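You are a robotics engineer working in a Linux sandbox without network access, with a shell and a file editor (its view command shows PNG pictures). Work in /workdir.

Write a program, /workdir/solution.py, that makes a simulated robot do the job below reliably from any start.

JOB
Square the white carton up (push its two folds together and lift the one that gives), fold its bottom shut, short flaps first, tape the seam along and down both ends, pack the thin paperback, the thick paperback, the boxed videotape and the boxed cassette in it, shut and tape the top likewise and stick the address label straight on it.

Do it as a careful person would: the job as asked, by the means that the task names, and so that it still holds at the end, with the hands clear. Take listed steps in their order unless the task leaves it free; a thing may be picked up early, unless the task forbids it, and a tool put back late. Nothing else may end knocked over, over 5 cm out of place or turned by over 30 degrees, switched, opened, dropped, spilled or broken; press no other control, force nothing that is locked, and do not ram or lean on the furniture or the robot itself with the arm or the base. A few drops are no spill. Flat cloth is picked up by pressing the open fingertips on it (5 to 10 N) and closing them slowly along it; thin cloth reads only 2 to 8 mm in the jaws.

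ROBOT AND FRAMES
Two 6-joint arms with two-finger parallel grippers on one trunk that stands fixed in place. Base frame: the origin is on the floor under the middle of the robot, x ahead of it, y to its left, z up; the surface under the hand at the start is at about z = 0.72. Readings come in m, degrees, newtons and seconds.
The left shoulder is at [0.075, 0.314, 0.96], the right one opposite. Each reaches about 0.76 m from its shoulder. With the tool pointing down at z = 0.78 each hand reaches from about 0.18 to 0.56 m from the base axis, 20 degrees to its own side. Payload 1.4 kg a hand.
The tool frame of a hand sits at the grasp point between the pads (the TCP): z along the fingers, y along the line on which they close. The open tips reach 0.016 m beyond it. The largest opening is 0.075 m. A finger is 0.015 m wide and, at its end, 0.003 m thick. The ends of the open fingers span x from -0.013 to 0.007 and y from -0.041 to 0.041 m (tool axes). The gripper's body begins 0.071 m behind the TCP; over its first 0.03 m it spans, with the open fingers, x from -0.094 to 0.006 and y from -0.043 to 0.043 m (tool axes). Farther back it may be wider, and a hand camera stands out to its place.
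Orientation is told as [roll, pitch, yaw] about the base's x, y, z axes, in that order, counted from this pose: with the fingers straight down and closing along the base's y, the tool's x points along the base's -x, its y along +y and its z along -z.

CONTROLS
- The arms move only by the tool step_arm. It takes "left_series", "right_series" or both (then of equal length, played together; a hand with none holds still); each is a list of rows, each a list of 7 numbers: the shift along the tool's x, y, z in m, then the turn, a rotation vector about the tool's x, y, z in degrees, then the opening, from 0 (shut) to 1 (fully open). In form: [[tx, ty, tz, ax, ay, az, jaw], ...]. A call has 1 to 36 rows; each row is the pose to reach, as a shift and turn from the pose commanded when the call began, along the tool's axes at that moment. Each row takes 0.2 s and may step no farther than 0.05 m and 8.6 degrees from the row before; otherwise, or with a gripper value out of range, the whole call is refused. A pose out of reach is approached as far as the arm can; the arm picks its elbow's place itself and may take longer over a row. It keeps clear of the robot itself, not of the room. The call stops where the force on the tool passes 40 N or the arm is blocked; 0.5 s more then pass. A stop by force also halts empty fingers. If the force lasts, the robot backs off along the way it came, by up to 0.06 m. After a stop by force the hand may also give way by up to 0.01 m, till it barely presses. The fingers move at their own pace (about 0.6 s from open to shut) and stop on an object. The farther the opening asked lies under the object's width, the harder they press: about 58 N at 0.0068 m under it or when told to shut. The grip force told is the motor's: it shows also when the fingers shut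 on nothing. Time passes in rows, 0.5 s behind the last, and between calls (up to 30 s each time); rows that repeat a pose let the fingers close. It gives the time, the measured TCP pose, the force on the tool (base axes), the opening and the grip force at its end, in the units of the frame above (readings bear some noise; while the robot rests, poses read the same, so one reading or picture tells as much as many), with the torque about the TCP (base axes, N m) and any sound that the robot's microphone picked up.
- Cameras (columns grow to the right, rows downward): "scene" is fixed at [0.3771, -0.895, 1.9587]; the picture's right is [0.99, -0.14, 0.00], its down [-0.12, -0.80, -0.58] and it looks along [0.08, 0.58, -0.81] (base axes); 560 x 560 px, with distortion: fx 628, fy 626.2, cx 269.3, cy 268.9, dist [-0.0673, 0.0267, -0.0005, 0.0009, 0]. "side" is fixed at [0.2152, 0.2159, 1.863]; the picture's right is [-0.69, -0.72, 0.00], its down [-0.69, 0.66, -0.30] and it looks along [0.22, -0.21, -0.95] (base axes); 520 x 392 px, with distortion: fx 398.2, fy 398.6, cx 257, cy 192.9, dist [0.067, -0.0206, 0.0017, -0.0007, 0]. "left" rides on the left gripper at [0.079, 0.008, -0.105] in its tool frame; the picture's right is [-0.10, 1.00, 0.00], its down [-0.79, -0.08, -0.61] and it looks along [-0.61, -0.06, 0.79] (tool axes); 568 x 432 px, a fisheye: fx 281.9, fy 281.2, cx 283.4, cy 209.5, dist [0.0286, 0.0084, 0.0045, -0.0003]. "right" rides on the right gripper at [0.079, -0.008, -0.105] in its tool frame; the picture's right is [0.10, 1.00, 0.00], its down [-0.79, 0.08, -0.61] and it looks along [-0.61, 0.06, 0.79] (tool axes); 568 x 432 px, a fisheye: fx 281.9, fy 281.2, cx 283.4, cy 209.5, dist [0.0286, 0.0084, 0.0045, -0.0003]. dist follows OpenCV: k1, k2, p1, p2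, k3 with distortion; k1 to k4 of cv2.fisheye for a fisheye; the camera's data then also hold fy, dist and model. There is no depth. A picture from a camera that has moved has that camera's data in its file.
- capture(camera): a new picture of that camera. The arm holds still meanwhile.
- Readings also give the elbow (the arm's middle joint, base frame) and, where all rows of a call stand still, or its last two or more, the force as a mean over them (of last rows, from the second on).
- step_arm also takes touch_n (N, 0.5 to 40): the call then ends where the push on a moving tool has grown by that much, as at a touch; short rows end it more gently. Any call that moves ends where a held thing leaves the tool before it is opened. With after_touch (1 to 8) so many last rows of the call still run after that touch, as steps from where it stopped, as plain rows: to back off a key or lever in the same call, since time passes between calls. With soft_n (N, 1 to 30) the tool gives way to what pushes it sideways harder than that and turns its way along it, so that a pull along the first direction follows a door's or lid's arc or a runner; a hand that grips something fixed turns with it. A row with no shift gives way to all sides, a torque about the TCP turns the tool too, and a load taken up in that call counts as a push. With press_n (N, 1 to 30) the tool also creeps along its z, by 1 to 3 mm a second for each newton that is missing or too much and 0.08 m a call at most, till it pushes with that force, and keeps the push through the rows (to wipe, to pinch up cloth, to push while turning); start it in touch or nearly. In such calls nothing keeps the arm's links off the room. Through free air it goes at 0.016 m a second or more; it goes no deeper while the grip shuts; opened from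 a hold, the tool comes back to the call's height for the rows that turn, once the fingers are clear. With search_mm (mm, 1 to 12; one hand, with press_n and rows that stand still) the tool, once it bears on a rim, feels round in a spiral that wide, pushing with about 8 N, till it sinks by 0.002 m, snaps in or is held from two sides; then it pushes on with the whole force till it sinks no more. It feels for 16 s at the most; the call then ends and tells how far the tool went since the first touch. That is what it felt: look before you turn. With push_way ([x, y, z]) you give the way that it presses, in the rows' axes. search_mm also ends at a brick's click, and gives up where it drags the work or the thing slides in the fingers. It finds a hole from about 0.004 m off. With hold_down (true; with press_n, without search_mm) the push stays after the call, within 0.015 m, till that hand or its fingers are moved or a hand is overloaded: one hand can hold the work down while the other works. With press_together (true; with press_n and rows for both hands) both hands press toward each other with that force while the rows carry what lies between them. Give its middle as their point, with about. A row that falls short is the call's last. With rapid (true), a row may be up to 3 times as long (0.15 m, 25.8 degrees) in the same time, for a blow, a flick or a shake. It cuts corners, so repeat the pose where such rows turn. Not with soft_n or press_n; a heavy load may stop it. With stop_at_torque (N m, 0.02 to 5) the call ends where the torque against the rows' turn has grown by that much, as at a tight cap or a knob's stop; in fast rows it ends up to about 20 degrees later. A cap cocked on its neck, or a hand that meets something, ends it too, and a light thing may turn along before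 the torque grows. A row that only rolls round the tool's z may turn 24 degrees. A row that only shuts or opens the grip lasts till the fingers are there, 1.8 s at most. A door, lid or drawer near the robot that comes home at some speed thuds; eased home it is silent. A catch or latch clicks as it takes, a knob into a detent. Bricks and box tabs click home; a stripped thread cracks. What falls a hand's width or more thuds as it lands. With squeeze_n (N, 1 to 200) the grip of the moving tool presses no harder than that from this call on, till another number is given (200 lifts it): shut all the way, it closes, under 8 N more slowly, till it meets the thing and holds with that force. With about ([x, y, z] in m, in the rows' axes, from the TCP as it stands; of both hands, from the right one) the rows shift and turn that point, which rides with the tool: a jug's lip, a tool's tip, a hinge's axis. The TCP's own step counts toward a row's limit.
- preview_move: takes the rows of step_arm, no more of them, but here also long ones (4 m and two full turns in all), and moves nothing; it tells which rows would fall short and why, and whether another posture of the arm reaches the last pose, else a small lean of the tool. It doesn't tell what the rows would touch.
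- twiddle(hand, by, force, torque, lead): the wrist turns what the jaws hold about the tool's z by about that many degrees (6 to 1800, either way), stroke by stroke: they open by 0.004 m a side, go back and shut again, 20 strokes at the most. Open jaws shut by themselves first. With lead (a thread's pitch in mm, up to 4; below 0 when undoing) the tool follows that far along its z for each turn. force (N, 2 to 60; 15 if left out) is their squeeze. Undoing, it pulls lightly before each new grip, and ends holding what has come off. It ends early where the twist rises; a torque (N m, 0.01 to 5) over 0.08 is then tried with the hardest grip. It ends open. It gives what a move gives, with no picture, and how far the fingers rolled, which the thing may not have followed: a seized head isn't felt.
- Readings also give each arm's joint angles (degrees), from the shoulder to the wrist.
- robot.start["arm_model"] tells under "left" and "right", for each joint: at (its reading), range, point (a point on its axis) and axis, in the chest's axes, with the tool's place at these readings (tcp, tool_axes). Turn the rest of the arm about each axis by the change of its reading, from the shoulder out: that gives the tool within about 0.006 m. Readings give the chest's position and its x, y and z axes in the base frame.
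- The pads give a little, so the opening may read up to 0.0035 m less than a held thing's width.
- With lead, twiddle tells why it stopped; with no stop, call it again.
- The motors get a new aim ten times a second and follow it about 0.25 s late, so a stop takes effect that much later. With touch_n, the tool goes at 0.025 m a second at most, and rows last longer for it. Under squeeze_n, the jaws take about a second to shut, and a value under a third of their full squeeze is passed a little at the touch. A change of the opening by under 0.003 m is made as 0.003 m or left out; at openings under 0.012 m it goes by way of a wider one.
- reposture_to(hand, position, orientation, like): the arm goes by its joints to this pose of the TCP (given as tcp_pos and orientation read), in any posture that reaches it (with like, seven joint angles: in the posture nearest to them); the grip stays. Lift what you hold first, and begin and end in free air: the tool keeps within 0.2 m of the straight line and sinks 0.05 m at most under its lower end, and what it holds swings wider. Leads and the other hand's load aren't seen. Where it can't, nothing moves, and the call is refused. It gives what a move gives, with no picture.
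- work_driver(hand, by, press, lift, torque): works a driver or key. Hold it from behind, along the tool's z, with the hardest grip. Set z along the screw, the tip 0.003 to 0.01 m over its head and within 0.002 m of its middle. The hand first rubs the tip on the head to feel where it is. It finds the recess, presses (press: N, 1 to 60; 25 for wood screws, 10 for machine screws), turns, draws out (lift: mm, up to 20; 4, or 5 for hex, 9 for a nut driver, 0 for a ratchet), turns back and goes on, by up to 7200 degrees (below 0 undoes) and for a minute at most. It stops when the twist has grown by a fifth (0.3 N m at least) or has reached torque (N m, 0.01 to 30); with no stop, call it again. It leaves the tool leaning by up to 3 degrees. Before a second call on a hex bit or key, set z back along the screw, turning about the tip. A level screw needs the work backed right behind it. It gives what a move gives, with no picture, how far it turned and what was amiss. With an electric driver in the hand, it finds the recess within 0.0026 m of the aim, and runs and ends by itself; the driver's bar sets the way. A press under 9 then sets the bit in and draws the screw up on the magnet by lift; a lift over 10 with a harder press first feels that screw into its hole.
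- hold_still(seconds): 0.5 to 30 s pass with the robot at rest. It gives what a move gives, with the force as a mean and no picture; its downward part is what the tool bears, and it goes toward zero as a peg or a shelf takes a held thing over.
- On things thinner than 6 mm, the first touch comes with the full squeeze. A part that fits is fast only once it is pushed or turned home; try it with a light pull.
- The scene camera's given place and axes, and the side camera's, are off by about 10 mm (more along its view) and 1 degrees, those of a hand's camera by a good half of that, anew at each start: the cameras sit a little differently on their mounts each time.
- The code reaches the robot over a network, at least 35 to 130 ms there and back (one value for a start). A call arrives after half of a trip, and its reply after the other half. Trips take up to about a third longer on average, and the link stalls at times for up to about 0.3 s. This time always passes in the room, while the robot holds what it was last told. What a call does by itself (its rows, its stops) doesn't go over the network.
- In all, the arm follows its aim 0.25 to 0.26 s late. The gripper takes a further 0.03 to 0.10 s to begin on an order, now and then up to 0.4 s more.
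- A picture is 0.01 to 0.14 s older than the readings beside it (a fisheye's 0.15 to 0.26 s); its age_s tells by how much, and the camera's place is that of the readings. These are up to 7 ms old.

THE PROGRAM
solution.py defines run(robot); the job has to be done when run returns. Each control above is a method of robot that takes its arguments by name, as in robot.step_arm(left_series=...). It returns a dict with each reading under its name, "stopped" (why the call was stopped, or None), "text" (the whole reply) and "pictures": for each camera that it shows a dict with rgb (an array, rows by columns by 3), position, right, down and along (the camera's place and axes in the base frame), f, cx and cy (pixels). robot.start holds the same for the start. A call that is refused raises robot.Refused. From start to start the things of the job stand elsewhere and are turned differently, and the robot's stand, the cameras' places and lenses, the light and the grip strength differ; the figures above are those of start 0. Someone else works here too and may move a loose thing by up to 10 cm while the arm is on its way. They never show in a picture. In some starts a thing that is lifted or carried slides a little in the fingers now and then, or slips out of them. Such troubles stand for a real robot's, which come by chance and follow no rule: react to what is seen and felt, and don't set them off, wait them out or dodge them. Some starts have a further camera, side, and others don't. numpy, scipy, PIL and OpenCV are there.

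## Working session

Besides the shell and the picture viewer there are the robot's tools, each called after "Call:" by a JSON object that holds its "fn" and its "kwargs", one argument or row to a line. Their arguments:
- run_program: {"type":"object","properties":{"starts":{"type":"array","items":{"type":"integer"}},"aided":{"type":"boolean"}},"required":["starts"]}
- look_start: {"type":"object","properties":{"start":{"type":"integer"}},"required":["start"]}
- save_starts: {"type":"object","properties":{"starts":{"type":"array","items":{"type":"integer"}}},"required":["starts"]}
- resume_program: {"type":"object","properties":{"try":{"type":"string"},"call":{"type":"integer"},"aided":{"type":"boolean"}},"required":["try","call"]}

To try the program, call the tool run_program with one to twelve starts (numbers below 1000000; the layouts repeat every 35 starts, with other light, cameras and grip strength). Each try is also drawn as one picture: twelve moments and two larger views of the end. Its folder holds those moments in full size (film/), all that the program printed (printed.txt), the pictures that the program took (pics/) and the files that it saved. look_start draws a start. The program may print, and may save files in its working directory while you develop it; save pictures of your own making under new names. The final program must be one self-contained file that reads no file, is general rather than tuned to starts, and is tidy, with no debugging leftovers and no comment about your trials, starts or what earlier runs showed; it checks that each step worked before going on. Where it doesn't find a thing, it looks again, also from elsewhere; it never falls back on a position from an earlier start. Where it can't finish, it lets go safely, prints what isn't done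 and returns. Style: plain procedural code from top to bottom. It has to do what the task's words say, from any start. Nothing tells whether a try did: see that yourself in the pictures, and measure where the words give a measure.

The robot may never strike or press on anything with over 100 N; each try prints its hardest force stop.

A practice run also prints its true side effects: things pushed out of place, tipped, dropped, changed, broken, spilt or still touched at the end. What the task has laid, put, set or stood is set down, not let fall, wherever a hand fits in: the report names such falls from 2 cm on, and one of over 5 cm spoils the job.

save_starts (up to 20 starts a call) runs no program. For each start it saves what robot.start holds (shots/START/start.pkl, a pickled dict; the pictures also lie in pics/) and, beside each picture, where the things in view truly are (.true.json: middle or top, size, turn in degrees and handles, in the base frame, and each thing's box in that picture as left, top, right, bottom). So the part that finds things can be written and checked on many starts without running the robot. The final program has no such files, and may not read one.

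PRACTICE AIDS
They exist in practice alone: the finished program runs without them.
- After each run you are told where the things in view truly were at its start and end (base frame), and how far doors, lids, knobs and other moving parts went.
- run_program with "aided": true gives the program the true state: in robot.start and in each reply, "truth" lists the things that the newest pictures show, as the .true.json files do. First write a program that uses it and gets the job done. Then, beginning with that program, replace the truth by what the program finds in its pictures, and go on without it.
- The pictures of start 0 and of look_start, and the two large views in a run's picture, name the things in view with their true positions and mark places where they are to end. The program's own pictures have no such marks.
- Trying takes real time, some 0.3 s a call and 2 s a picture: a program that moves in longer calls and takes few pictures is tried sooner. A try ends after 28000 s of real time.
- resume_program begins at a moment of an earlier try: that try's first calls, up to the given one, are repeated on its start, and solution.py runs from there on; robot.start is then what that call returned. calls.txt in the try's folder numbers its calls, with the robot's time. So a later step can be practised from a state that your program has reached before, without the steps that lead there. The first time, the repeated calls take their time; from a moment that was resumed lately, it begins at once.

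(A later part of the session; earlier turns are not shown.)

```bash
cd /workdir; cat src/base.py src/move.py
```

```text
import functools
import math
import re
import numpy as np
import cv2
from scipy.spatial.transform import Rotation

HANDS = ("left", "right")
DOWN = np.diag([-1.0, 1.0, -1.0])
EX, EY, EZ = np.eye(3)
TABLE = 0.72
FINGER_END = np.array([0, 0, 0.016])
S = {}


class Trouble(Exception):
    """A step that can't be done."""


class Again(Trouble):
    """A step that has to be begun anew."""


class Dropped(Again):
    """A thing has slipped out of the fingers."""


def vec(*a):
    return np.array(a, float)


def unit(v):
    v = np.asarray(v, float)
    return v / np.linalg.norm(v)


def sind(a):
    return math.sin(math.radians(a))


def cosd(a):
    return math.cos(math.radians(a))


def heading(v):
    return math.degrees(math.atan2(v[1], v[0]))


def wrapped(angle, period=360):
    return (angle + period / 2) % period - period / 2


def rot(axis, deg):
    return turned(unit(axis) * deg)


def rotvec(R):
    return np.degrees(Rotation.from_matrix(R).as_rotvec())


def turned(degrees):
    """The rotation that a rotation vector stands for."""
    return cv2.Rodrigues(np.radians(degrees))[0]


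def square(M):
    """The rotation nearest to M."""
    U, _, V = np.linalg.svd(M)
    return U @ V


def axes(z, x=None, y=None):
    """Tool axes from the fingers' direction and a wish for the tool's x or y."""
    z = unit(z)
    if x is not None:
        y = unit(np.cross(z, x))
    else:
        y = unit(np.asarray(y, float) - z * np.dot(y, z))
    return np.column_stack([np.cross(y, z), y, z])


# ---------------------------------------------------------------- arm model

JOINTS = [0, 1, 3, 4, 5, 6]
UPRIGHT = vec(0, 0, 90, 0, 90, 0)
SOFT = np.degrees(1 / vec(250, 320, 300, 17, 14, 8))    # degrees by which a motor yields to 1 N m
FLEX = vec(0.07, 0.05, 0.08, 0.28, 0.7, 0.8)            # degrees by which a link then bends, unseen by the motor


def chain(points, dirs, angles, p, R):
    """Turns a tool pose and the joints themselves about the joints, from the shoulder out."""
    T, t, new_points, new_dirs = np.eye(3), np.zeros(3), [], []
    for a, c, d in zip(dirs, points, np.radians(angles)):
        new_points.append(T @ c + t)
        new_dirs.append(T @ a)
        J = cv2.Rodrigues(a * d)[0]
        t = t + T @ (c - J @ c)
        T = T @ J
    return T @ p + t, T @ R, np.array(new_points), np.array(new_dirs)


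def load_arms(start):
    chest, A = np.array(start["chest position"]), np.array(start["chest axes"]).T
    for h in HANDS:
        m = start["arm_model"][h]
        rest = chain(chest + np.array(m["point"])[JOINTS] @ A.T, [unit(A @ m["axis"][j]) for j in JOINTS],
                     UPRIGHT - np.array(m["at"])[JOINTS], chest + A @ m["tcp"], square(A @ np.array(m["tool_axes"]).T))
        S[h] = dict(rest=rest, shoulder=rest[2][0], range=np.array(m["range"])[JOINTS], offset=np.zeros(6),
                    base=(np.zeros(3), np.eye(3)))


def forward(h, q):
    """TCP, tool axes, joint points and joint axes at the joint angles q."""
    p, R, points, dirs = S[h]["rest"]
    p, R, points, dirs = chain(points, dirs, q - UPRIGHT, p, R)
    t, T = S[h]["base"]
    return T @ p + t, T @ R, points @ T.T + t, dirs @ T.T


def solve(h, p, R):
    """Joint angles for poses, and the least room (degrees) left to a joint's limit; below 0 if out of reach."""
    tcp, R0, pts, dirs = S[h]["rest"]
    t, T = S[h]["base"]
    p, R = (p - t) @ T, T.T @ R
    side = dirs[0, 2]
    wrist = vec(pts[4, 0], pts[4, 1], pts[5, 2])
    W = p + R @ (R0.T @ (wrist - tcp)) - pts[0]
    psi = np.arctan2(W[..., 1], W[..., 0])
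    M = R @ R0.T
    c, s = np.cos(psi)[..., None], np.sin(psi)[..., None]
    r0, r1, r2 = c * M[..., 0, :] + s * M[..., 1, :], c * M[..., 1, :] - s * M[..., 0, :], M[..., 2, :]
    pitch, yaw = np.arctan2(-r2[..., 0], r0[..., 0]), np.arcsin(np.clip(r1[..., 0], -1, 1))
    roll = np.arctan2(-r1[..., 2], r1[..., 1])
    link = wrist[0] - pts[3, 0]
    x = np.hypot(W[..., 0], W[..., 1]) - link * np.cos(pitch) - (pts[1, 0] - pts[0, 0])
    z = W[..., 2] + link * np.sin(pitch) - (pts[1, 2] - pts[0, 2])
    upper, fore = pts[2, 2] - pts[1, 2], (pts[3] - pts[2])[[0, 2]]
    lower = np.linalg.norm(fore)
    cos = (x * x + z * z - upper ** 2 - lower ** 2) / (2 * upper * lower)
    bend = np.arccos(np.clip(cos, -1, 1))
    q2 = np.arctan2(x, z) - np.arctan2(lower * np.sin(bend), upper + lower * np.cos(bend))
    q3 = bend + math.atan2(fore[1], fore[0])
    q = np.degrees(np.stack([side * psi, q2, q3, pitch - q2 - q3 + math.pi / 2, math.pi / 2 - side * yaw, side * roll], -1))
    low, high = S[h]["range"].T + S[h]["offset"]
    room = np.minimum(np.minimum(q - low, high - q).min(-1), np.degrees(bend) - 20)
    return q, np.where(cos > 1, -20 - 100 * (cos - 1), room)


def droop(h, q):
    """Degrees by which the links bend under their own weight."""
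    p, R, points, dirs = forward(h, q)
    torque = np.zeros(6)
    for k, weight, at in ((2, 10, points[1:3].mean(0)), (3, 9, points[2:4].mean(0)), (4, 4, points[4]), (5, 4, points[5]),
                          (6, 7, p + R @ vec(-0.03, 0, -0.09))):
        torque[:k] -= weight * (dirs[:k, 0] * (at[1] - points[:k, 1]) - dirs[:k, 1] * (at[0] - points[:k, 0]))
    return FLEX * torque


def give(h, q, force, at):
    """Degrees by which the joints give way while the hand pushes with a force at a point."""
    _, _, points, dirs = forward(h, q)
    return np.cross(dirs, at - points) @ force * (SOFT + FLEX)


# ---------------------------------------------------------------- room for a hand

def line(a, b, n, radius):
    t = np.arange(n)[:, None] / (n - 1)
    return np.append(a, radius) * (1 - t) + np.append(b, radius) * t


@functools.lru_cache(None)
def hand_balls(jaw):
    """Balls (x, y, z, radius) in the tool frame that outline the fingers and the palm."""
    w, parts = jaw * 0.0375, []
    for s in (-1, 1):
        for x0, x1, x2 in ((0.007, 0.007, 0.005), (0.001, -0.013, -0.035), (-0.005, -0.033, -0.075)):
            parts += [line((x0, s * (w + 0.0023), 0.016), (x1, s * (w + 0.009), -0.014), 4, 0),
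                      line((x1, s * (w + 0.009), -0.014), (x2, s * (w + 0.028), -0.06), 5, 0),
                      line((x0, s * w, 0.016), (x2, s * w, -0.06), 5, 0)]
    return np.vstack(parts + [line((-0.088, y, -0.08), (-0.008, y, -0.08), 5, 0.016) for y in (-0.03, 0, 0.03)])


WRIST = np.vstack([line((-0.044, 0, -0.11), (-0.044, 0, -0.19), 4, 0.032), line((0, 0, -0.124), (0.07, 0, -0.122), 6, 0.007),
                   [(0.086, 0, -0.118, 0.022)]])


def arm_balls(h, p, R, jaw, q=None):
    """Balls in the base frame that outline the hand, what it holds, and last the wrist and the arm."""
    balls = np.vstack([hand_balls(round(jaw, 1))] + S[h]["load"] + [WRIST])
    _, _, points, dirs = forward(h, solve(h, p, R)[0] if q is None else q)
    wrist, up = p + R @ vec(-0.044, 0, -0.166), dirs[4] * S[h]["rest"][3][4, 2]
    return np.vstack([np.c_[p + balls[:, :3] @ R.T, balls[:, 3]], line(wrist + 0.05 * up, wrist + 0.08 * up, 2, 0.045),
                      line(points[3], wrist + 0.06 * up, 3, 0.04), line(points[2], points[3], 7, 0.042),
                      line(points[1], points[2], 7, 0.042)])


def box(centre, size, R=np.eye(3)):
    return np.asarray(centre, float), np.asarray(size, float) / 2, R


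def gap(balls, boxes):
    """The least distance from balls to boxes; below 0 where they overlap."""
    if not boxes:
        return 1.0
    centre, half, R = (np.array(part) for part in zip(*boxes))
    q = np.abs((balls[:, :3] - centre[:, None]) @ R) - half[:, None]
    return (np.sqrt((np.maximum(q, 0) ** 2).sum(2)) + np.minimum(q.max(2), 0) - balls[:, 3]).min()


def between(a, b):
    """The least distance between two sets of balls."""
    return (np.linalg.norm(a[:, None, :3] - b[None, :, :3], axis=2) - a[:, None, 3] - b[None, :, 3]).min()


# ---------------------------------------------------------------- moving

def note(r):
    """Keeps a reply, and where the hands truly are."""
    S["last"], S["heard"] = r, S.get("heard", "") + r["text"].partition("heard:")[2]
    for h in HANDS:
        m = S[h]
        m["read"] = np.array(r[h + "_joint angles"])[JOINTS]
        m["width"], m["force"] = r[h + "_width"], np.array(r[h + "_wrist_force"])
        m["lag"] = m.get("sent", m["read"]) - m["read"]
        place(h)
    return r


def place(h):
    m = S[h]
    m["q"] = m["read"] + m["offset"] + droop(h, m["read"]) - FLEX / SOFT * m["lag"]
    m["p"], m["R"] = forward(h, m["q"])[:2]


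def stay(h):
    """Follows the robot when it makes the pose that it has reached its command."""
    m = S[h]
    m["sent"] = m["read"]
    m["aim"] = forward(h, m["read"] + m["offset"] + droop(h, m["read"]))[:2]


def renew(h):
    """Makes the pose that a hand has reached its command, so that the command is known again."""
    r = S["last"]
    try:
        r = S["robot"].reposture_to(hand=h, position=r[h + "_tcp_pos"], orientation=r[h + "_orientation"], like=r[h + "_joint angles"])
    except S["robot"].Refused:
        return
    stay(h)
    note(r)
    S[h]["unsure"] = False


def begin(robot):
    S["robot"] = robot
    S["room"] = {"table": [box((0.6, 0, TABLE - 0.05), (0.75, 2, 0.1))], "trunk": [box((-0.035, 0, 0.665), (0.41, 0.92, 0.41))]}
    S["fixed"] = [name for name in robot.start["pictures"] if name not in HANDS]
    S.update({name: {} for name in S["fixed"]})
    load_arms(robot.start)
    note(robot.start)
    for h in HANDS:
        stay(h)
        S[h].update(jaw=min(1.0, S[h]["width"] / 0.075), load=[], weight=None, unsure=False)


def blend(a, b, t):
    return a[0] + t * (b[0] - a[0]), a[1] @ Rotation.from_rotvec(t * Rotation.from_matrix(a[1].T @ b[1]).as_rotvec()).as_matrix()


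def within_reach(h, p, R, margin=4.0):
    """The axes R, rolled and pitched as little as needed for the arm to reach p."""
    q, room = solve(h, p, R)
    if room >= margin:
        return R
    low, high = S[h]["range"][5] + S[h]["offset"][5]
    q[5] = np.clip(q[5], low + margin, high - margin)
    R = forward(h, q)[1]
    pitches = np.arange(-70, 71)
    across = unit(np.cross(EZ, p - S[h]["shoulder"]))
    choices = Rotation.from_rotvec(np.radians(pitches)[:, None] * across).as_matrix() @ R
    return choices[np.argmax(np.minimum(solve(h, p, choices)[1], margin) - 0.1 * np.abs(pitches))]


def play(tracks, **options):
    """Runs rows of true (position, axes, jaw) for one or both hands."""
    for k in range(0, len(next(iter(tracks.values()))), 36):
        series, before = {}, {h: dict(S[h]) for h in tracks}
        for h, track in tracks.items():
            m = S[h]
            p0, R0 = forward(h, m["sent"])[:2]
            series[h + "_series"] = []
            for p, R, m["jaw"] in track[k:k + 36]:
                q = solve(h, p, R)[0]
                m["sent"], m["aim"] = q - m["offset"] - droop(h, q), (p, R)
                if m["weight"]:
                    m["sent"] = m["sent"] + give(h, q, m["weight"][0] * EZ, p + R @ m["weight"][1])
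                p, R = forward(h, m["sent"])[:2]
                series[h + "_series"].append(np.r_[R0.T @ (p - p0), rotvec(R0.T @ R), m["jaw"]].tolist())
        try:
            r = S["robot"].step_arm(**series, **options)
        except S["robot"].Refused:
            for h in tracks:
                S[h].update(before[h])
            raise Again("a pose is beyond an arm")
        if not r["stopped"] and "out of reach" in r["text"]:
            r["stopped"] = "out of reach"
        for h in (HANDS if "passed its limit" in r["stopped"] else tracks) if r["stopped"] else ():
            S[h]["read"] = np.array(r[h + "_joint angles"])[JOINTS]
            stay(h)
        note(r)
        for h in HANDS:
            S[h]["unsure"] |= bool(r["stopped"]) and "passed its limit" not in r["stopped"]
            if S[h]["load"] and (S[h]["width"] < 0.008 or f"({h} hand): the held thing left" in (r["stopped"] or "")):
                S[h].update(load=[], weight=None)
                raise Dropped(f"the {h} hand lost what it held")
        if r["stopped"]:
            done = k + int(re.search(r"row (\d+)|$", r["stopped"])[1] or 36)
            if "left the tool" in r["stopped"] and done < len(track):
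                return go(**{h: track[done:] for h, track in tracks.items()}, **options)
            break
    return r


def rows(ways, step, turn):
    """Cuts lists of way points, one list for each hand, into rows that are short enough."""
    now = {h: (*S[h]["aim"], S[h]["jaw"]) for h in ways}
    tracks = {h: [] for h in ways}
    for k in range(max(len(w) for w in ways.values())):
        to = {}
        for h, w in ways.items():
            given = (tuple(w[k]) + (None, None))[:3] if k < len(w) else (None, None, None)
            to[h] = tuple(old if new is None else new for old, new in zip(now[h], given))
        n = max(max(1, math.ceil(np.linalg.norm(to[h][0] - now[h][0]) / step - 1e-6),
                    math.ceil(np.linalg.norm(rotvec(now[h][1].T @ to[h][1])) / turn - 1e-6)) for h in ways)
        for h in ways:
            tracks[h] += [(*blend(now[h], to[h], (i + 1) / n), to[h][2]) for i in range(n)]
        now = to
    return tracks


def go(left=None, right=None, step=0.03, turn=7.0, rest=0, **options):
    """Moves through lists of way points (position, axes, jaw); None keeps a part as it is."""
    ways = {h: w if isinstance(w, list) else [w] for h, w in (("left", left), ("right", right)) if w is not None}
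    tracks = {h: [(p, within_reach(h, p, R), jaw) for p, R, jaw in track] for h, track in rows(ways, step, turn).items()}
    return play({h: track + track[-1:] * rest for h, track in rows(tracks, 0.047, 8.1).items()}, **options)


def other(h):
    return HANDS[1 - HANDS.index(h)]


def obstacles(*without):
    return [b for name, boxes in S["room"].items() if name not in without for b in boxes]


def route(h, goal, margin=0.025):
    """Way points to a pose along straight lines of the joints, with a detour where something is in the way."""
    jaw, boxes = max(S[h]["jaw"], goal[2]), obstacles()
    fellow = arm_balls(other(h), *S[other(h)]["aim"], S[other(h)]["jaw"])[::2]

    def clearance(q):
        balls = arm_balls(h, *forward(h, q)[:2], jaw, q)
        return min(gap(balls, boxes), between(balls[::2], fellow) - 0.02)

    def joints(p, R, up=0.0, back=0.0):
        p = p + up * EZ + back * unit((S[h]["shoulder"] - p) * vec(1, 1, 0))
        low, high = S[h]["range"].T + S[h]["offset"]
        return np.clip(solve(h, p, within_reach(h, p, R, 8))[0], low + 5, high - 5)

    a, b = S[h]["aim"], (goal[0], within_reach(h, *goal[:2]))
    qa, qb = solve(h, *a)[0], solve(h, *b)[0]
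    ca, cb = min(margin, clearance(qa)), min(margin, clearance(qb))
    detours = [[]]
    for up, back in ((0.04, 0), (0.08, 0), (0.08, 0.06), (0.13, 0.03), (0.13, 0.1), (0.2, 0.06), (0.2, 0.14), (0.27, 0.1)):
        ua, ub = joints(*a, up, back * 0.5), joints(*b, up, back * 0.5)
        detours += [[ub], [ua], [ua, ub], [ua, joints(*blend(a, b, 0.5), up * 1.3, back), ub]]
    best = (-1.0, None)
    for via in detours:
        stops = [qa] + via + [qb]
        path = np.vstack([np.linspace(p, q, 2 + int(np.abs(q - p).max() / 5))[1:] for p, q in zip(stops, stops[1:])])
        worst = 0.0
        for i in np.random.default_rng(0).permutation(len(path)):
            need = min(margin, ca + 0.0006 * np.abs(path[i] - qa).max(), cb + 0.0006 * np.abs(path[i] - qb).max())
            worst = min(worst, clearance(path[i]) - need)
            if worst < best[0]:
                break
        if worst > best[0]:
            best = (worst, path)
        if worst > -0.002:
            break
    return [forward(h, q)[:2] + (goal[2],) for q in best[1][:-1]] + [b + (goal[2],)]


def travel(h, goal, **options):
    """Takes a hand to a pose through free air."""
    if "passed its limit" in (go(**{h: route(h, goal)}, step=0.045, turn=8.0, **options)["stopped"] or ""):
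        raise Again(f"the {h} arm met something on its way")


def finger(p, R, jaw, side=0):
    """The way point that puts the outer corner of one finger's end (side 1 or -1), or the point between both, at p."""
    return np.asarray(p) - R @ vec(0.001, side * (jaw * 0.0375 + 0.0023), 0.016), R, jaw


def finger_now(h, side=0):
    return S[h]["p"] + S[h]["R"] @ vec(0.001, side * (S[h]["width"] / 2 + 0.0023), 0.016)


def moved(way, shift, jaw=None):
    return way[0] + shift, way[1], way[2] if jaw is None else jaw


def ease(h, ways, *without):
    """How well a hand can take way points: the least of its room in the joints (3 mm a degree) and its gap to things."""
    least, boxes = 1.0, obstacles(*without)
    for p, R, jaw in ways:
        q, room = solve(h, p, R)
        if room < 0:
            return room / 1000
        least = min(least, room / 300, gap(arm_balls(h, p, R, jaw, q), boxes))
    return least


def leaning(h, way, force, at=None):
    """The way point to command so that the hand stays at `way` while it pushes with `force` at the point `at`."""
    p, R = way[:2]
    q = solve(h, p, within_reach(h, p, R))[0]
    p0, R0 = forward(h, q)[:2]
    p1, R1 = forward(h, q + give(h, q, force, p + R @ FINGER_END if at is None else at))[:2]
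    return (p + p1 - p0, R1 @ R0.T @ R) + tuple(way[2:])


def settle(most=0.025, times=2, **ways):
    """Commands beyond way points by what the soft arms lack, till the fingertips are there; after overshooting, by less."""
    lacked, gain = dict.fromkeys(ways, np.zeros(3)), dict.fromkeys(ways, 0.9)
    for _ in range(times):
        moves = {}
        for h, (p, R, jaw) in ways.items():
            lack = p + R @ FINGER_END - S[h]["p"] - S[h]["R"] @ FINGER_END
            gain[h] *= 0.5 if lack @ lacked[h] < -0.4 * lacked[h] @ lacked[h] else 1
            beyond, lacked[h] = S[h]["aim"][0] + gain[h] * lack - p, lack
            if np.linalg.norm(lack) > 0.0025:
                moves[h] = (p + beyond * min(1.0, most / np.linalg.norm(beyond)), S[h]["aim"][1], jaw)
        if not moves or S["last"]["stopped"]:
            return
        go(**moves, step=0.003)


def reach_to(h, way, times=3, step=0.015):
    """Goes to a way point from near by, commanding beyond it by what the hand lacks."""
    m = S[h]
    lack = m["aim"][0] - m["p"] + (m["aim"][1] - m["R"]) @ FINGER_END
    go(**{h: moved(way, lack * vec(0.8, 0.8, 0))}, step=step, rest=1)
    settle(times=times, **{h: way})


def let_go(h, jaw, *shifts):
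    """Opens a hand where it is, and draws it away."""
    S[h].update(load=[], weight=None)
    p, R = S[h]["aim"]
    go(**{h: [(p, R)] + [(p, R, jaw)] * 3 + [(p + shift,) for shift in shifts]}, step=0.02)


def withdraw():
    """Lets the hands go slack and lifts them off whatever they touch."""
    for h in HANDS:
        go(**{h: (S[h]["p"], S[h]["R"])}, step=0.02)
        if not S[h]["load"]:
            let_go(h, min(1.0, S[h]["width"] / 0.075 + 0.25), 0.03 * (EZ - S[h]["R"][:, 2]))


def search(merit, starts, spread, tries=120):
    """The numbers near one of the starts that have the most merit, and that merit."""
    dice = np.random.default_rng(1)
    best = sorted(((merit(vec(*x)), vec(*x)) for x in starts), key=lambda b: -b[0])[:3]
    for k in range(tries):
        i = k % len(best) if k < 0.6 * tries else int(np.argmax([b[0] for b in best]))
        x = best[i][1] + dice.normal(size=len(spread)) * spread * (1.1 - k / tries) * (dice.random(len(spread)) < 0.7)
        best[i] = max(best[i], (merit(x), x), key=lambda b: b[0])
    return max(best, key=lambda b: b[0])[::-1]
```

```bash
cd /workdir; cat src/stand.py src/things.py src/see.py src/main.py
```

```text
# ---------------------------------------------------------------- keeping track of the carton

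WORK, TAPING, FACING = (0.44, -0.03, 130), (0.435, -0.04, 135), (0.41, -0.02, 86)


def apart(a, b, near, turn):
    """Whether two states of the carton differ by more than a distance or a turn."""
    return np.linalg.norm(a["at"] - b["at"]) > near or abs(wrapped(heading(a["R"][:, 0]) - heading(b["R"][:, 0]))) > turn


def best_fit(cams, guesses, **freedom):
    """The guess that fits the pictures best, near by or else farther off."""
    fits = [fit_carton(cams, guesses[0], **freedom)]
    if fits[0]["seen"] < 0.65:
        fits += [search_carton(cams, guess) for guess in guesses]
    return max(fits, key=lambda fit: fit["seen"])


def watch(*hands, flaps=None):
    """Looks at the carton without moving, and tells whether it is where it was."""
    old = S["carton"]
    if flaps is not None:
        old["flaps"][0] = flaps
    cams = pictures(*hands)
    new, near = best_fit(cams, [old]), fit_carton(cams, old, shift=0.005, turn=2, reaches=(8, 6, 4, 3))
    if apart(new, near, 0.007, 3) and new["seen"] < near["seen"] + 0.1:
        new = near
    if new["seen"] > 0.5:
        put_carton(new)
    return new["seen"] > 0.4 and not apart(old, new, 0.014, 6)


def locate(*others):
    """Takes both hands aside and finds the carton, as it was last told or as one of the other guesses."""
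    guesses = [S["carton"], *others]
    aside(*HANDS)
    cams = pictures(*HANDS)
    for sideways in (0, 25, -25, None):
        c = best_fit(cams, guesses, shift=0.03, turn=10, shear=6)
        if c["seen"] > 0.45:
            S["cams"] = cams
            return put_carton(c)
        if sideways is None:
            raise Trouble("the carton is not found")
        log("   locate again", c["seen"])
        cams = []
        for h in HANDS:
            cams.append(view(h, guesses[0]["at"], sideways, 0.34))
            aside(h)
        cams += pictures()


def approach(**ways):
    """Takes hands to way points by the carton, and makes sure that it is still there."""
    for h, way in ways.items():
        travel(h, way)
    old = S["carton"]
    if not watch(*[h for h in HANDS if h not in ways]):
        raise Again("the carton was moved")
    put_carton(old)


# ---------------------------------------------------------------- standing the carton up

def upright(x, y, azimuth, like):
    """A carton like the given one, standing on the end that is not worked on."""
    below = FLAP if like["flaps"][1].max() < 45 else CARD
    return carton(vec(x, y, TABLE + below + HIGH / 2), rot(EZ, azimuth), like["shear"], like["flaps"])


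def carton_balls(c):
    return np.c_[rims(c).reshape(-1, 3)[::3], np.zeros(256)]


def work_spot(c, wish=WORK):
    """The carton standing where both hands can work on it."""
    things = obstacles("table", "carton")

    def merit(x):
        return min(gap(carton_balls(upright(*x, c)), things), 0.025) - np.abs(x - wish) @ (0.3, 0.2, 0.002)
    return upright(*search(merit, [wish], (0.01, 0.015, 2), 40)[0], c)


def stand_up():
    """Takes the lying carton by its upper long flap, carries it hanging, sets its far edge down and tips it over that edge."""
    locate()
    c = S["carton"]
    goal = work_spot(c)
    turn = wrapped(heading(-goal["R"][:, 0]) - heading(c["R"][:, 0]))
    foot = vec(0, -WIDE / 2 - CARD, TABLE - goal["at"][2])
    first, last = c["at"] + c["R"] @ foot, goal["at"] + goal["R"] @ (foot * vec(1, -1, 1))

    def posed(tilt, bend=0.0):
        s = min(1.0, tilt / 55)
        R = rot(EZ, turn * s * s) @ rot(c["R"][:, 0], -tilt) @ c["R"]
        edge = first + (last - first) * s * (2 - s) + np.interp(tilt, (0, 25, 55, 62), (0, 0.015, 0.012, 0.001)) * EZ
        return carton(edge - R @ foot, R, c["shear"], c["flaps"] + np.array([[0, -bend * (1 - s), 0, 0], [0] * 4]))

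    def grip(x, tilt):
        now = posed(tilt, x[2])
        hinge, along, up, out = flap(now, 1, now["flaps"][0, 1])
        return hinge + 0.045 * up + x[0] * along + out * CARD / 2, axes(-cosd(x[1]) * up - sind(x[1]) * along, y=out), 0.0

    def before(x, back):
        p, R, _ = grip(x, 0)
        return p - 0.018 * R[:, 1] - back * R[:, 2], R, 1.0

    def merit(x):
        ways = [before(x, 0.07)] + [grip(x, tilt) for tilt in (0, 30, 55, 90)]
        to_short_flaps = gap(arm_balls("left", *before(x, 0)), panels(c)[4:7:2])
        return min(ease("left", ways, "carton"), to_short_flaps - 0.008, 0.025) - np.abs(x - (0.03, 40, 28)) @ (0.1, 2e-4, 4e-4)
    x, room = search(merit, [(0.03, 40, 28), (0.01, 28, 28)], (0.015, 8, 4), 80)
    log("   stand", x, room, goal["at"], heading(goal["R"][:, 0]), min(gap(carton_balls(posed(t)), obstacles("table", "carton")) for t in range(0, 91, 6)))
    approach(left=before(x, 0.08))
    go(left=before(x, 0), right=(S["right"]["aim"][0] + vec(0, -0.17, 0.04),), step=0.015, rest=1)
    p, R, _ = grip(x, 0)
    go(left=[(p - share * 0.018 * R[:, 1], R, jaw) for share, jaw in ((0.6, 0.6), (0.3, 0.3), (0, 0.1), (0, 0))], rest=2, squeeze_n=200)
    log("   width", S["left"]["width"])
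    if S["left"]["width"] < 0.001:
        raise Again("the carton's flap is not gripped")
    go(left=[grip(x, tilt) for tilt in (10, 20, 30, 40, 48, 55, 62, 70, 80, 90)], step=0.02, turn=5, rest=2)
    (p, R, _), jaw = grip(x, 90), min(1.0, S["left"]["width"] / 0.075 + 0.33)
    go(left=[(p, R, jaw - 0.2), (p, R, jaw), (p, R, jaw), (p - 0.08 * R[:, 2],)], step=0.02)
    put_carton(goal)
    locate(c)
    check("stood")
    if S["carton"]["R"][2, 2] < 0.9:
        raise Again("the carton is not stood up")


# ---------------------------------------------------------------- the things on the table

BOARD = [(0.728, "warm", 1.0, oblong(0, 0, 0.34, 0.27)), (0.728, "warm", -1.0, oblong(0, 0, 0.326, 0.256))]
PLATE = [(RACK_FLOOR, "warm", 1.5, oblong(0, 0, 0.2, 0.205))]
RACK = PLATE + [spine(name, item["slot"]) for name, item in ITEMS.items()]
HANDLE = 0.757


def standing(spot, parts):
    """Boxes (x, y, length, width, top) that stand on the table round a spot (place, turn)."""
    R = rot(EZ, spot[1])
    return [box(spot[0] + R @ vec(x, y, (top - TABLE) / 2), (length, width, top - TABLE), R) for x, y, length, width, top in parts]


def put(name, spot):
    """Notes where a thing stands, and the room that it takes."""
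    S[name] = spot[:2]
    if name in ITEMS:
        length, width, height = ITEMS[name]["size"]
        parts = [(0, 0, length, width, RACK_FLOOR + height)]
    else:
        parts = {"gun": [(0, 0, 0.124, 0.025, 0.77), (0.06, 0, 0.025, 0.07, 0.786), (0.129, 0.027, 0.106, 0.06, 0.786),
                         (0.129, 0.027, 0.06, 0.106, 0.786), (0.205, -0.018, 0.085, 0.06, 0.786)],
                 "label": [(0.026, 0, 0.12, 0.118, 0.803)], "board": [(0, 0, 0.34, 0.27, 0.728)],
                 "rack": [(0, 0, 0.205, 0.2, 0.75)]}[name]
    S["room"][name] = standing(spot, parts)
    if name == "label":
        S["room"][name].append(box(spot[0] + 0.082 * EZ, (0.114, 0.076, 0.004), rot(EZ, spot[1])))


def beside(spot, x, y, z=0.0):
    return spot[0] + rot(EZ, spot[1]) @ vec(x, y, z)


def put_carton(c):
    S["carton"], S["room"]["carton"] = c, panels(c)


def table_limits(cams):
    """Notes the table's near edge, and walls off what stands behind the bare table."""
    xs, ys = np.arange(0.15, 0.95, 0.01), np.arange(-0.4, 0.41, 0.05)
    points = xs[:, None, None] * EX + ys[:, None] * EY + TABLE * EZ
    votes = np.zeros(points.shape[:2], np.float32)
    for cam in cams:
        if cam["name"] in HANDS:
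            red, seen = sample(cam, cv2.blur(paint(cam, "red"), (3, 3)), project(cam, points))
            votes += seen & (red - S[cam["name"]]["cast"] @ vec(1, -1, 0) < -0.13)
    covered = np.abs((points - S["carton"]["at"]) @ S["carton"]["R"])
    bare = (votes >= 2) | ((covered[..., 0] < 0.19) & (covered[..., 2] < 0.14))
    bare = bare & np.roll(bare, 1, 0)
    far = np.where(bare.any(0), xs[::-1][bare[::-1].argmax(0)], 0.6)
    S["room"]["far"] = [box((x + 0.105, y, TABLE + 0.17), (0.2, 0.05, 0.34)) for x, y in zip(far, ys) if x < 0.85]
    near = np.sort(np.where((votes >= 2).any(0), xs[(votes >= 2).argmax(0)], 1.0))
    S["edge"] = np.median(near[near < near[2] + 0.045])


def colour_casts(cams):
    """Takes each camera's idea of white from the flat carton."""
    c = S["carton"]
    points = c["at"] + np.stack(np.meshgrid(np.linspace(-0.15, 0.15, 8), [0.005], np.linspace(-0.1, 0.1, 8)), -1)[0] @ c["R"].T
    for name in {cam["name"] for cam in cams}:
        samples = [sample(cam, cam["rgb"], project(cam, points)) for cam in cams if cam["name"] == name]
        colours = np.log(np.vstack([values[seen] for values, seen in samples] + [[(200, 200, 200)]]) + 8.0)
        S[name]["cast"] = np.clip(np.median(colours - colours.mean(1, keepdims=True), 0), -0.12, 0.12)


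def viewpoint(h, target, sideways=0, least=0.3):
    """A way point from which a hand's camera sees a target clear of the fingers."""
    azimuth = heading(target - S[h]["shoulder"]) + sideways
    best = (-1, None)
    for far in least + np.arange(0, 0.21, 0.04):
        for tilt in range(-20, 46, 5):
            R = rot(EZ, azimuth) @ rot(EY, -tilt) @ DOWN
            way = (target - R @ (far * unit((-0.35, 0, 0.94)) + S[h]["mount"][0]), R, 1.0)
            merit = min(ease(h, [way]), 0.03) - 0.01 * far - 1e-5 * tilt
            best = max(best, (merit, way), key=lambda b: b[0])
    return best[1]


def view(h, target, sideways=0, least=0.3):
    travel(h, viewpoint(h, target, sideways, least), rest=1)
    return look(h)


def aside(*hands):
    """Takes hands to their own sides, from where their cameras see the middle of the table."""
    for h in hands:
        side = (1, -1)[h == "right"]
        travel(h, (vec(0.3, side * 0.2, 1.0), rot(EZ, -40 * side) @ rot(EY, -30) @ DOWN, S[h]["jaw"]))
        if S[h]["unsure"]:
            renew(h)


def pictures(*hands):
    """New pictures of the fixed cameras and of these hands' cameras."""
    return [look(name) for name in S["fixed"] + list(hands)]


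SHAPES = {"flat carton": (FLAT, 0.07), "gun": (GUN, 0.09), "label": (LABEL, 0.25), "board": (BOARD, 0.045), "rack": (RACK, 0.11)}


def spot_of(name, cams, centre, reach, yaw=0, turn=180, hands=HANDS):
    """Where a thing is; if it doesn't stand out in the pictures, the hands look for it from other sides."""
    shapes, enough = SHAPES[name]
    for h, sideways in [(h, sideways) for sideways in (0, 30, -30) for h in hands] + [(None, 0)]:
        at, found, contrast = find(cams, shapes, centre, reach, yaw, turn)
        log("   find", name, at[:2].round(3), round(found, 1), round(contrast, 2))
        if contrast > enough * (1 if h else 0.7):
            return at, wrapped(found)
        if h:
            cams, reach = cams + [view(h, vec(*centre[:2], TABLE), sideways)], max(reach, 0.15)
    raise Trouble(f"the {name} is not found")


def has_moved(name, spot, cams, better=1.25):
    """Whether a thing stands out much better somewhere else than where it was."""
    here = contrast_at(cams, SHAPES[name][0], spot[0], 0.008, spot[1] + vec(-3, 0, 3), 0.004)[2]
    return contrast_at(cams, SHAPES[name][0], spot[0], 0.12, spot[1] + np.arange(-30, 31, 3), 0.004)[2] > better * here


def put_rack(spot):
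    """Notes where the rack stands with the items that are still in it, and how it looks with them."""
    put("rack", spot)
    for name in S.setdefault("racked", list(ITEMS)):
        put(name, (beside(spot, 0, ITEMS[name]["slot"]), spot[1]))
    SHAPES["rack"] = PLATE + [spine(name, ITEMS[name]["slot"]) for name in S["racked"]], 0.05 + 0.025 * len(S["racked"])


def find_things():
    for _ in range(2):
        cams = survey()
        if calibrate(cams):
            break
    put_carton(lying(*spot_of("flat carton", cams, (0.5, 0.05), 0.3), 2))
    colour_casts(cams)
    table_limits(cams)
    put("board", spot_of("board", cams, (0.47, -0.36), 0.2, 0, 45, ["right"]))
    put("gun", spot_of("gun", cams, S["board"][0], 0.2, hands=["right"]))
    put("label", spot_of("label", cams, S["board"][0], 0.2, S["board"][1], 90, ["right"]))
    put_rack(spot_of("rack", cams, (0.5, 0.35), 0.28, hands=["left"]))


# ---------------------------------------------------------------- finding flat shapes

def paint(cam, kind):
    """How pale, light, blue, warm or red the pixels of a picture are."""
    if kind not in cam:
        r, g, b = np.log(cam["rgb"].astype(np.float32) + 8).transpose(2, 0, 1)
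        cam.update(pale=np.minimum(r, np.minimum(g, b)), light=(r + g) / 2, blue=b - (r + g) / 2, warm=r - b, red=r - g)
    return cam[kind]


def from_above(cams, kind, points):
    """The pictures laid over each other at a table of points; nearer cameras count more."""
    total, weights = 0.0, 1e-9
    for cam in cams:
        values, seen = sample(cam, paint(cam, kind), project(cam, points))
        weight = seen / ((points - cam["at"]) ** 2).sum(2) ** 1.5
        total, weights = total + values * weight, weights + weight
    return (total / weights).astype(np.float32), np.float32(weights > 1e-6)


def oblong(x, y, length, width):
    return vec(x, y) + vec([1, 1], [-1, 1], [-1, -1], [1, -1]) * vec(length, width) / 2


def disc(x, y, radius):
    return np.array([(x + radius * cosd(a), y + radius * sind(a)) for a in range(0, 360, 15)])


def contrast_at(cams, shapes, centre, reach, yaws, pixel):
    """The place and turn at which shapes (height, paint, weight, outline) stand out most, and how much."""
    n, k = round(reach / pixel), round(max(np.linalg.norm(s[3], axis=1).max() for s in shapes) / pixel) + 6
    steps = np.arange(-n - k, n + k + 1) * pixel
    score = np.zeros((len(yaws), 2 * n + 1, 2 * n + 1))
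    for z, kind, weight, outline in shapes:
        values, seen = from_above(cams, kind, vec(*centre[:2], z) + steps[:, None, None] * EX + steps[:, None] * EY)
        around = cv2.GaussianBlur(values, (0, 0), 2) / np.maximum(cv2.GaussianBlur(seen, (0, 0), 2), 1e-3)
        detail = np.clip((values - around) * seen, -0.2, 0.2)
        for i, yaw in enumerate(yaws):
            corners = (outline @ rot(EZ, yaw)[:2, :2].T / pixel + k + 0.375)[:, ::-1]
            mask = cv2.fillConvexPoly(np.zeros((8 * k + 4, 8 * k + 4), np.uint8), np.int32(np.round(corners * 64)), 1, shift=4)
            mask = cv2.resize(np.float32(mask), (2 * k + 1, 2 * k + 1), interpolation=cv2.INTER_AREA)
            edge = mask - cv2.GaussianBlur(mask, (0, 0), 2)
            score[i] += weight * cv2.matchTemplate(detail, edge / (edge * edge).sum(), cv2.TM_CCORR)
    i, x, y = np.unravel_index(score.argmax(), score.shape)
    return vec(centre[0] + (x - n) * pixel, centre[1] + (y - n) * pixel, TABLE), float(yaws[i]), float(score.max())


def find(cams, shapes, centre, reach, yaw=0, turn=180):
    """Searches coarsely and then finely; gives the place on the table, the turn and the contrast."""
    at, yaw, _ = contrast_at(cams, shapes, centre, reach, yaw + np.arange(-turn, turn + 1, 3), 0.004)
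    at, yaw, _ = contrast_at(cams, shapes, at, 0.008, yaw + np.arange(-3, 3.1, 0.75), 0.002)
    return contrast_at(cams, shapes, at, 0.003, yaw + np.arange(-1, 1.1, 0.25), 0.001)


FLAT = [(0.73, "pale", 1.0, oblong(0, 0, 0.374, 0.276))] + [(0.73, "pale", -0.15, oblong(-0.035, y, 0.006, 0.07)) for y in (-0.1, 0.1)]
GUN = [(0.782, "warm", 1.0, disc(0.129, 0.027, 0.053)), (0.784, "blue", 1.0, disc(0.129, 0.027, 0.036)),
       (0.765, "blue", 1.0, oblong(0, 0, 0.122, 0.026))]
PROPPED_GUN = ([(z + 0.018, kind, 1.0, outline * (0.89, 1) + (0.012, 0)) for z, kind, _, outline in GUN[:2]]
               + [(0.842 - 0.5 * x, "blue", 0.6, oblong(x, 0, 0.036, 0.026)) for x in (-0.036, 0, 0.036)])
LABEL = [(0.803, "pale", 1.0, oblong(0, 0, 0.114, 0.076))]
ITEMS = {"thin paperback": dict(size=(0.176, 0.02, 0.108), slot=-0.084, paint=("pale", -1.0), weight=2.0, depth=0.022, lane=(-0.02, -0.03, 0.008, -0.002, 0)),
         "thick paperback": dict(size=(0.178, 0.03, 0.11), slot=-0.028, paint=("blue", 1.0), weight=3.0, depth=0.022, lane=(0.012, -0.03, 0.008, -0.002, 0)),
         "boxed videotape": dict(size=(0.19, 0.027, 0.105), slot=0.031, paint=("pale", 0.7), weight=2.5, depth=0.022, lane=(0.018, -0.008, 0.008, -0.002, 0)),
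         "boxed cassette": dict(size=(0.109, 0.017, 0.07), slot=0.084, paint=("red", 1.0), weight=0.8, depth=0.015, lane=(0.04, 0.051, 0.045, 0.012, 12))}
RACK_FLOOR = 0.728


def spine(name, y=0.0):
    item = ITEMS[name]
    return (RACK_FLOOR + item["size"][2], *item["paint"], oblong(0, y, *item["size"][:2]))


def lettering(cam, name, pose, reach=0):
    """The fine detail on an item's spine and so many millimetres round it, and where that is in view."""
    size = ITEMS[name]["size"]
    xs, ys = (np.arange(-n, n + 1) / 1000 for n in (int(500 * s) - 1 + reach for s in size[:2]))
    points = pose[0] + (xs[:, None, None] * EX + ys[:, None] * EY + size[2] / 2 * EZ) @ pose[1].T
    values, seen = sample(cam, paint(cam, "light"), project(cam, points))
    seen = cv2.erode(np.float32(seen), np.ones((3, 3)))
    fine, broad = (cv2.GaussianBlur(values * seen, (0, 0), 1, sigmaY=s) / np.maximum(cv2.GaussianBlur(seen, (0, 0), 1, sigmaY=s), 1e-3) for s in (0.8, 4))
    return np.clip(fine - broad, -0.2, 0.2) * seen, seen


def recognise(cam, name, known, poses, reach):
    """The pose, shifted by up to reach millimetres, at which an item's spine looks most like its known lettering; and how much."""
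    best = (poses[0], 0.0)
    for at, R in poses:
        detail, seen = lettering(cam, name, (at, R), reach)
        product, here, there = (cv2.matchTemplate(a, b, cv2.TM_CCORR) for a, b in (
            (detail, known[0]), (detail ** 2, known[1]), (seen, known[0] ** 2)))
        likeness = product / np.sqrt(np.maximum(here, 0.5) * np.maximum(there, 0.3 * (known[0] ** 2).sum()))
        i, j = np.unravel_index(likeness.argmax(), likeness.shape)
        best = max(best, ((at + R @ vec(i - reach, j - reach, 0) / 1000, R), float(likeness[i, j])), key=lambda b: b[1])
    return best


# ---------------------------------------------------------------- the job

def shut_and_tape(end, depth):
    return [(f"crease the near {end} flap", crease_near_flap), (f"fold the short {end} flaps", lambda: fold_three_flaps(depth)),
            (f"fold the long {end} flaps", crease_last_flap), (f"tape the {end}", tape_seam)]


STEPS = [("find the things", find_things), ("square the carton up", square_up), ("stand the carton bottom up", stand_up),
         *shut_and_tape("bottom", 0.024), ("lay the carton down", lay_down), ("stand the carton on its bottom", stand_up),
         *[(f"pack the {name}", pack_next) for name in ITEMS], *shut_and_tape("top", 0.012),
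         ("put the tape gun back", return_gun), ("stick the label on", stick_label)]


def attempt(step):
    """Does a step, and begins it anew as long as that may help."""
    for tries_left in (3, 2, 1, 0):
        try:
            return step()
        except Again as why:
            log("   AGAIN", why)
            if not tries_left:
                raise
            withdraw()


def give_up():
    """Sets down what the hands hold, and takes them clear."""
    for step in (withdraw, return_item, lambda: "gun's place" in S and return_gun(), lambda: aside(*HANDS)):
        try:
            step()
        except (Trouble, S["robot"].Refused) as why:
            print(f"While letting go: {why}.")


def run(robot):
    begin(robot)
    for k, (name, step) in enumerate(STEPS):
        if skip(k): continue
        try:
            attempt(step)
        except (Trouble, robot.Refused) as why:
            log("   TROUBLE", why)
            print(f"Stopped: {why}. Not done: {', '.join(name for name, _ in STEPS[k:])}.")
            return give_up()
        passed(k, name)
    print("The carton is packed, taped and labelled.")
```

```bash
cd /workdir; grep -n "mark" runs/129_start165/log.txt | head -20; awk '/mark fold the short bottom/{f=1} f' runs/129_start165/log.txt | cut -c1-220 | head -120
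```

```text
6:#### mark find the things call 29 t 39.7
14:#### mark placed call 63 t 114.3
38:#### mark square the carton up call 105 t 179.4
42:#### mark stand the carton bottom up call 125 t 213.6
45:#### mark crease the near bottom flap call 140 t 233.0
65:#### mark fold the short bottom flaps call 184 t 309.3
#### mark fold the short bottom flaps call 184 t 309.3
   parking [  0.0528   0.1106 -77.9965] 0.015
   bring 0 -0.0061
   carry [  0.442  -0.033 132.015  36.045  40.851   4.132  36.423  34.197  -1.487] -0.0035 0.02
   AGAIN the carton was moved
   bring 0 -0.0752
   carry [  0.438  -0.042 134.92   38.703  40.274   0.004  30.787  40.101   2.575] -0.0023 0.021
   AGAIN the carton was moved
   bring 0 -0.2941
   carry [  0.435  -0.041 128.792  31.895  32.597  -3.205  22.698  47.744   1.585] -0.0053 0.0156
   AGAIN the carton was moved
   bring 0 -0.5277
   carry [  0.348   0.074 136.986   3.435  40.041   1.071  45.215   3.652  -0.502] -0.0932 -0.0463
   AGAIN the carton was moved
   TROUBLE the carton was moved
```

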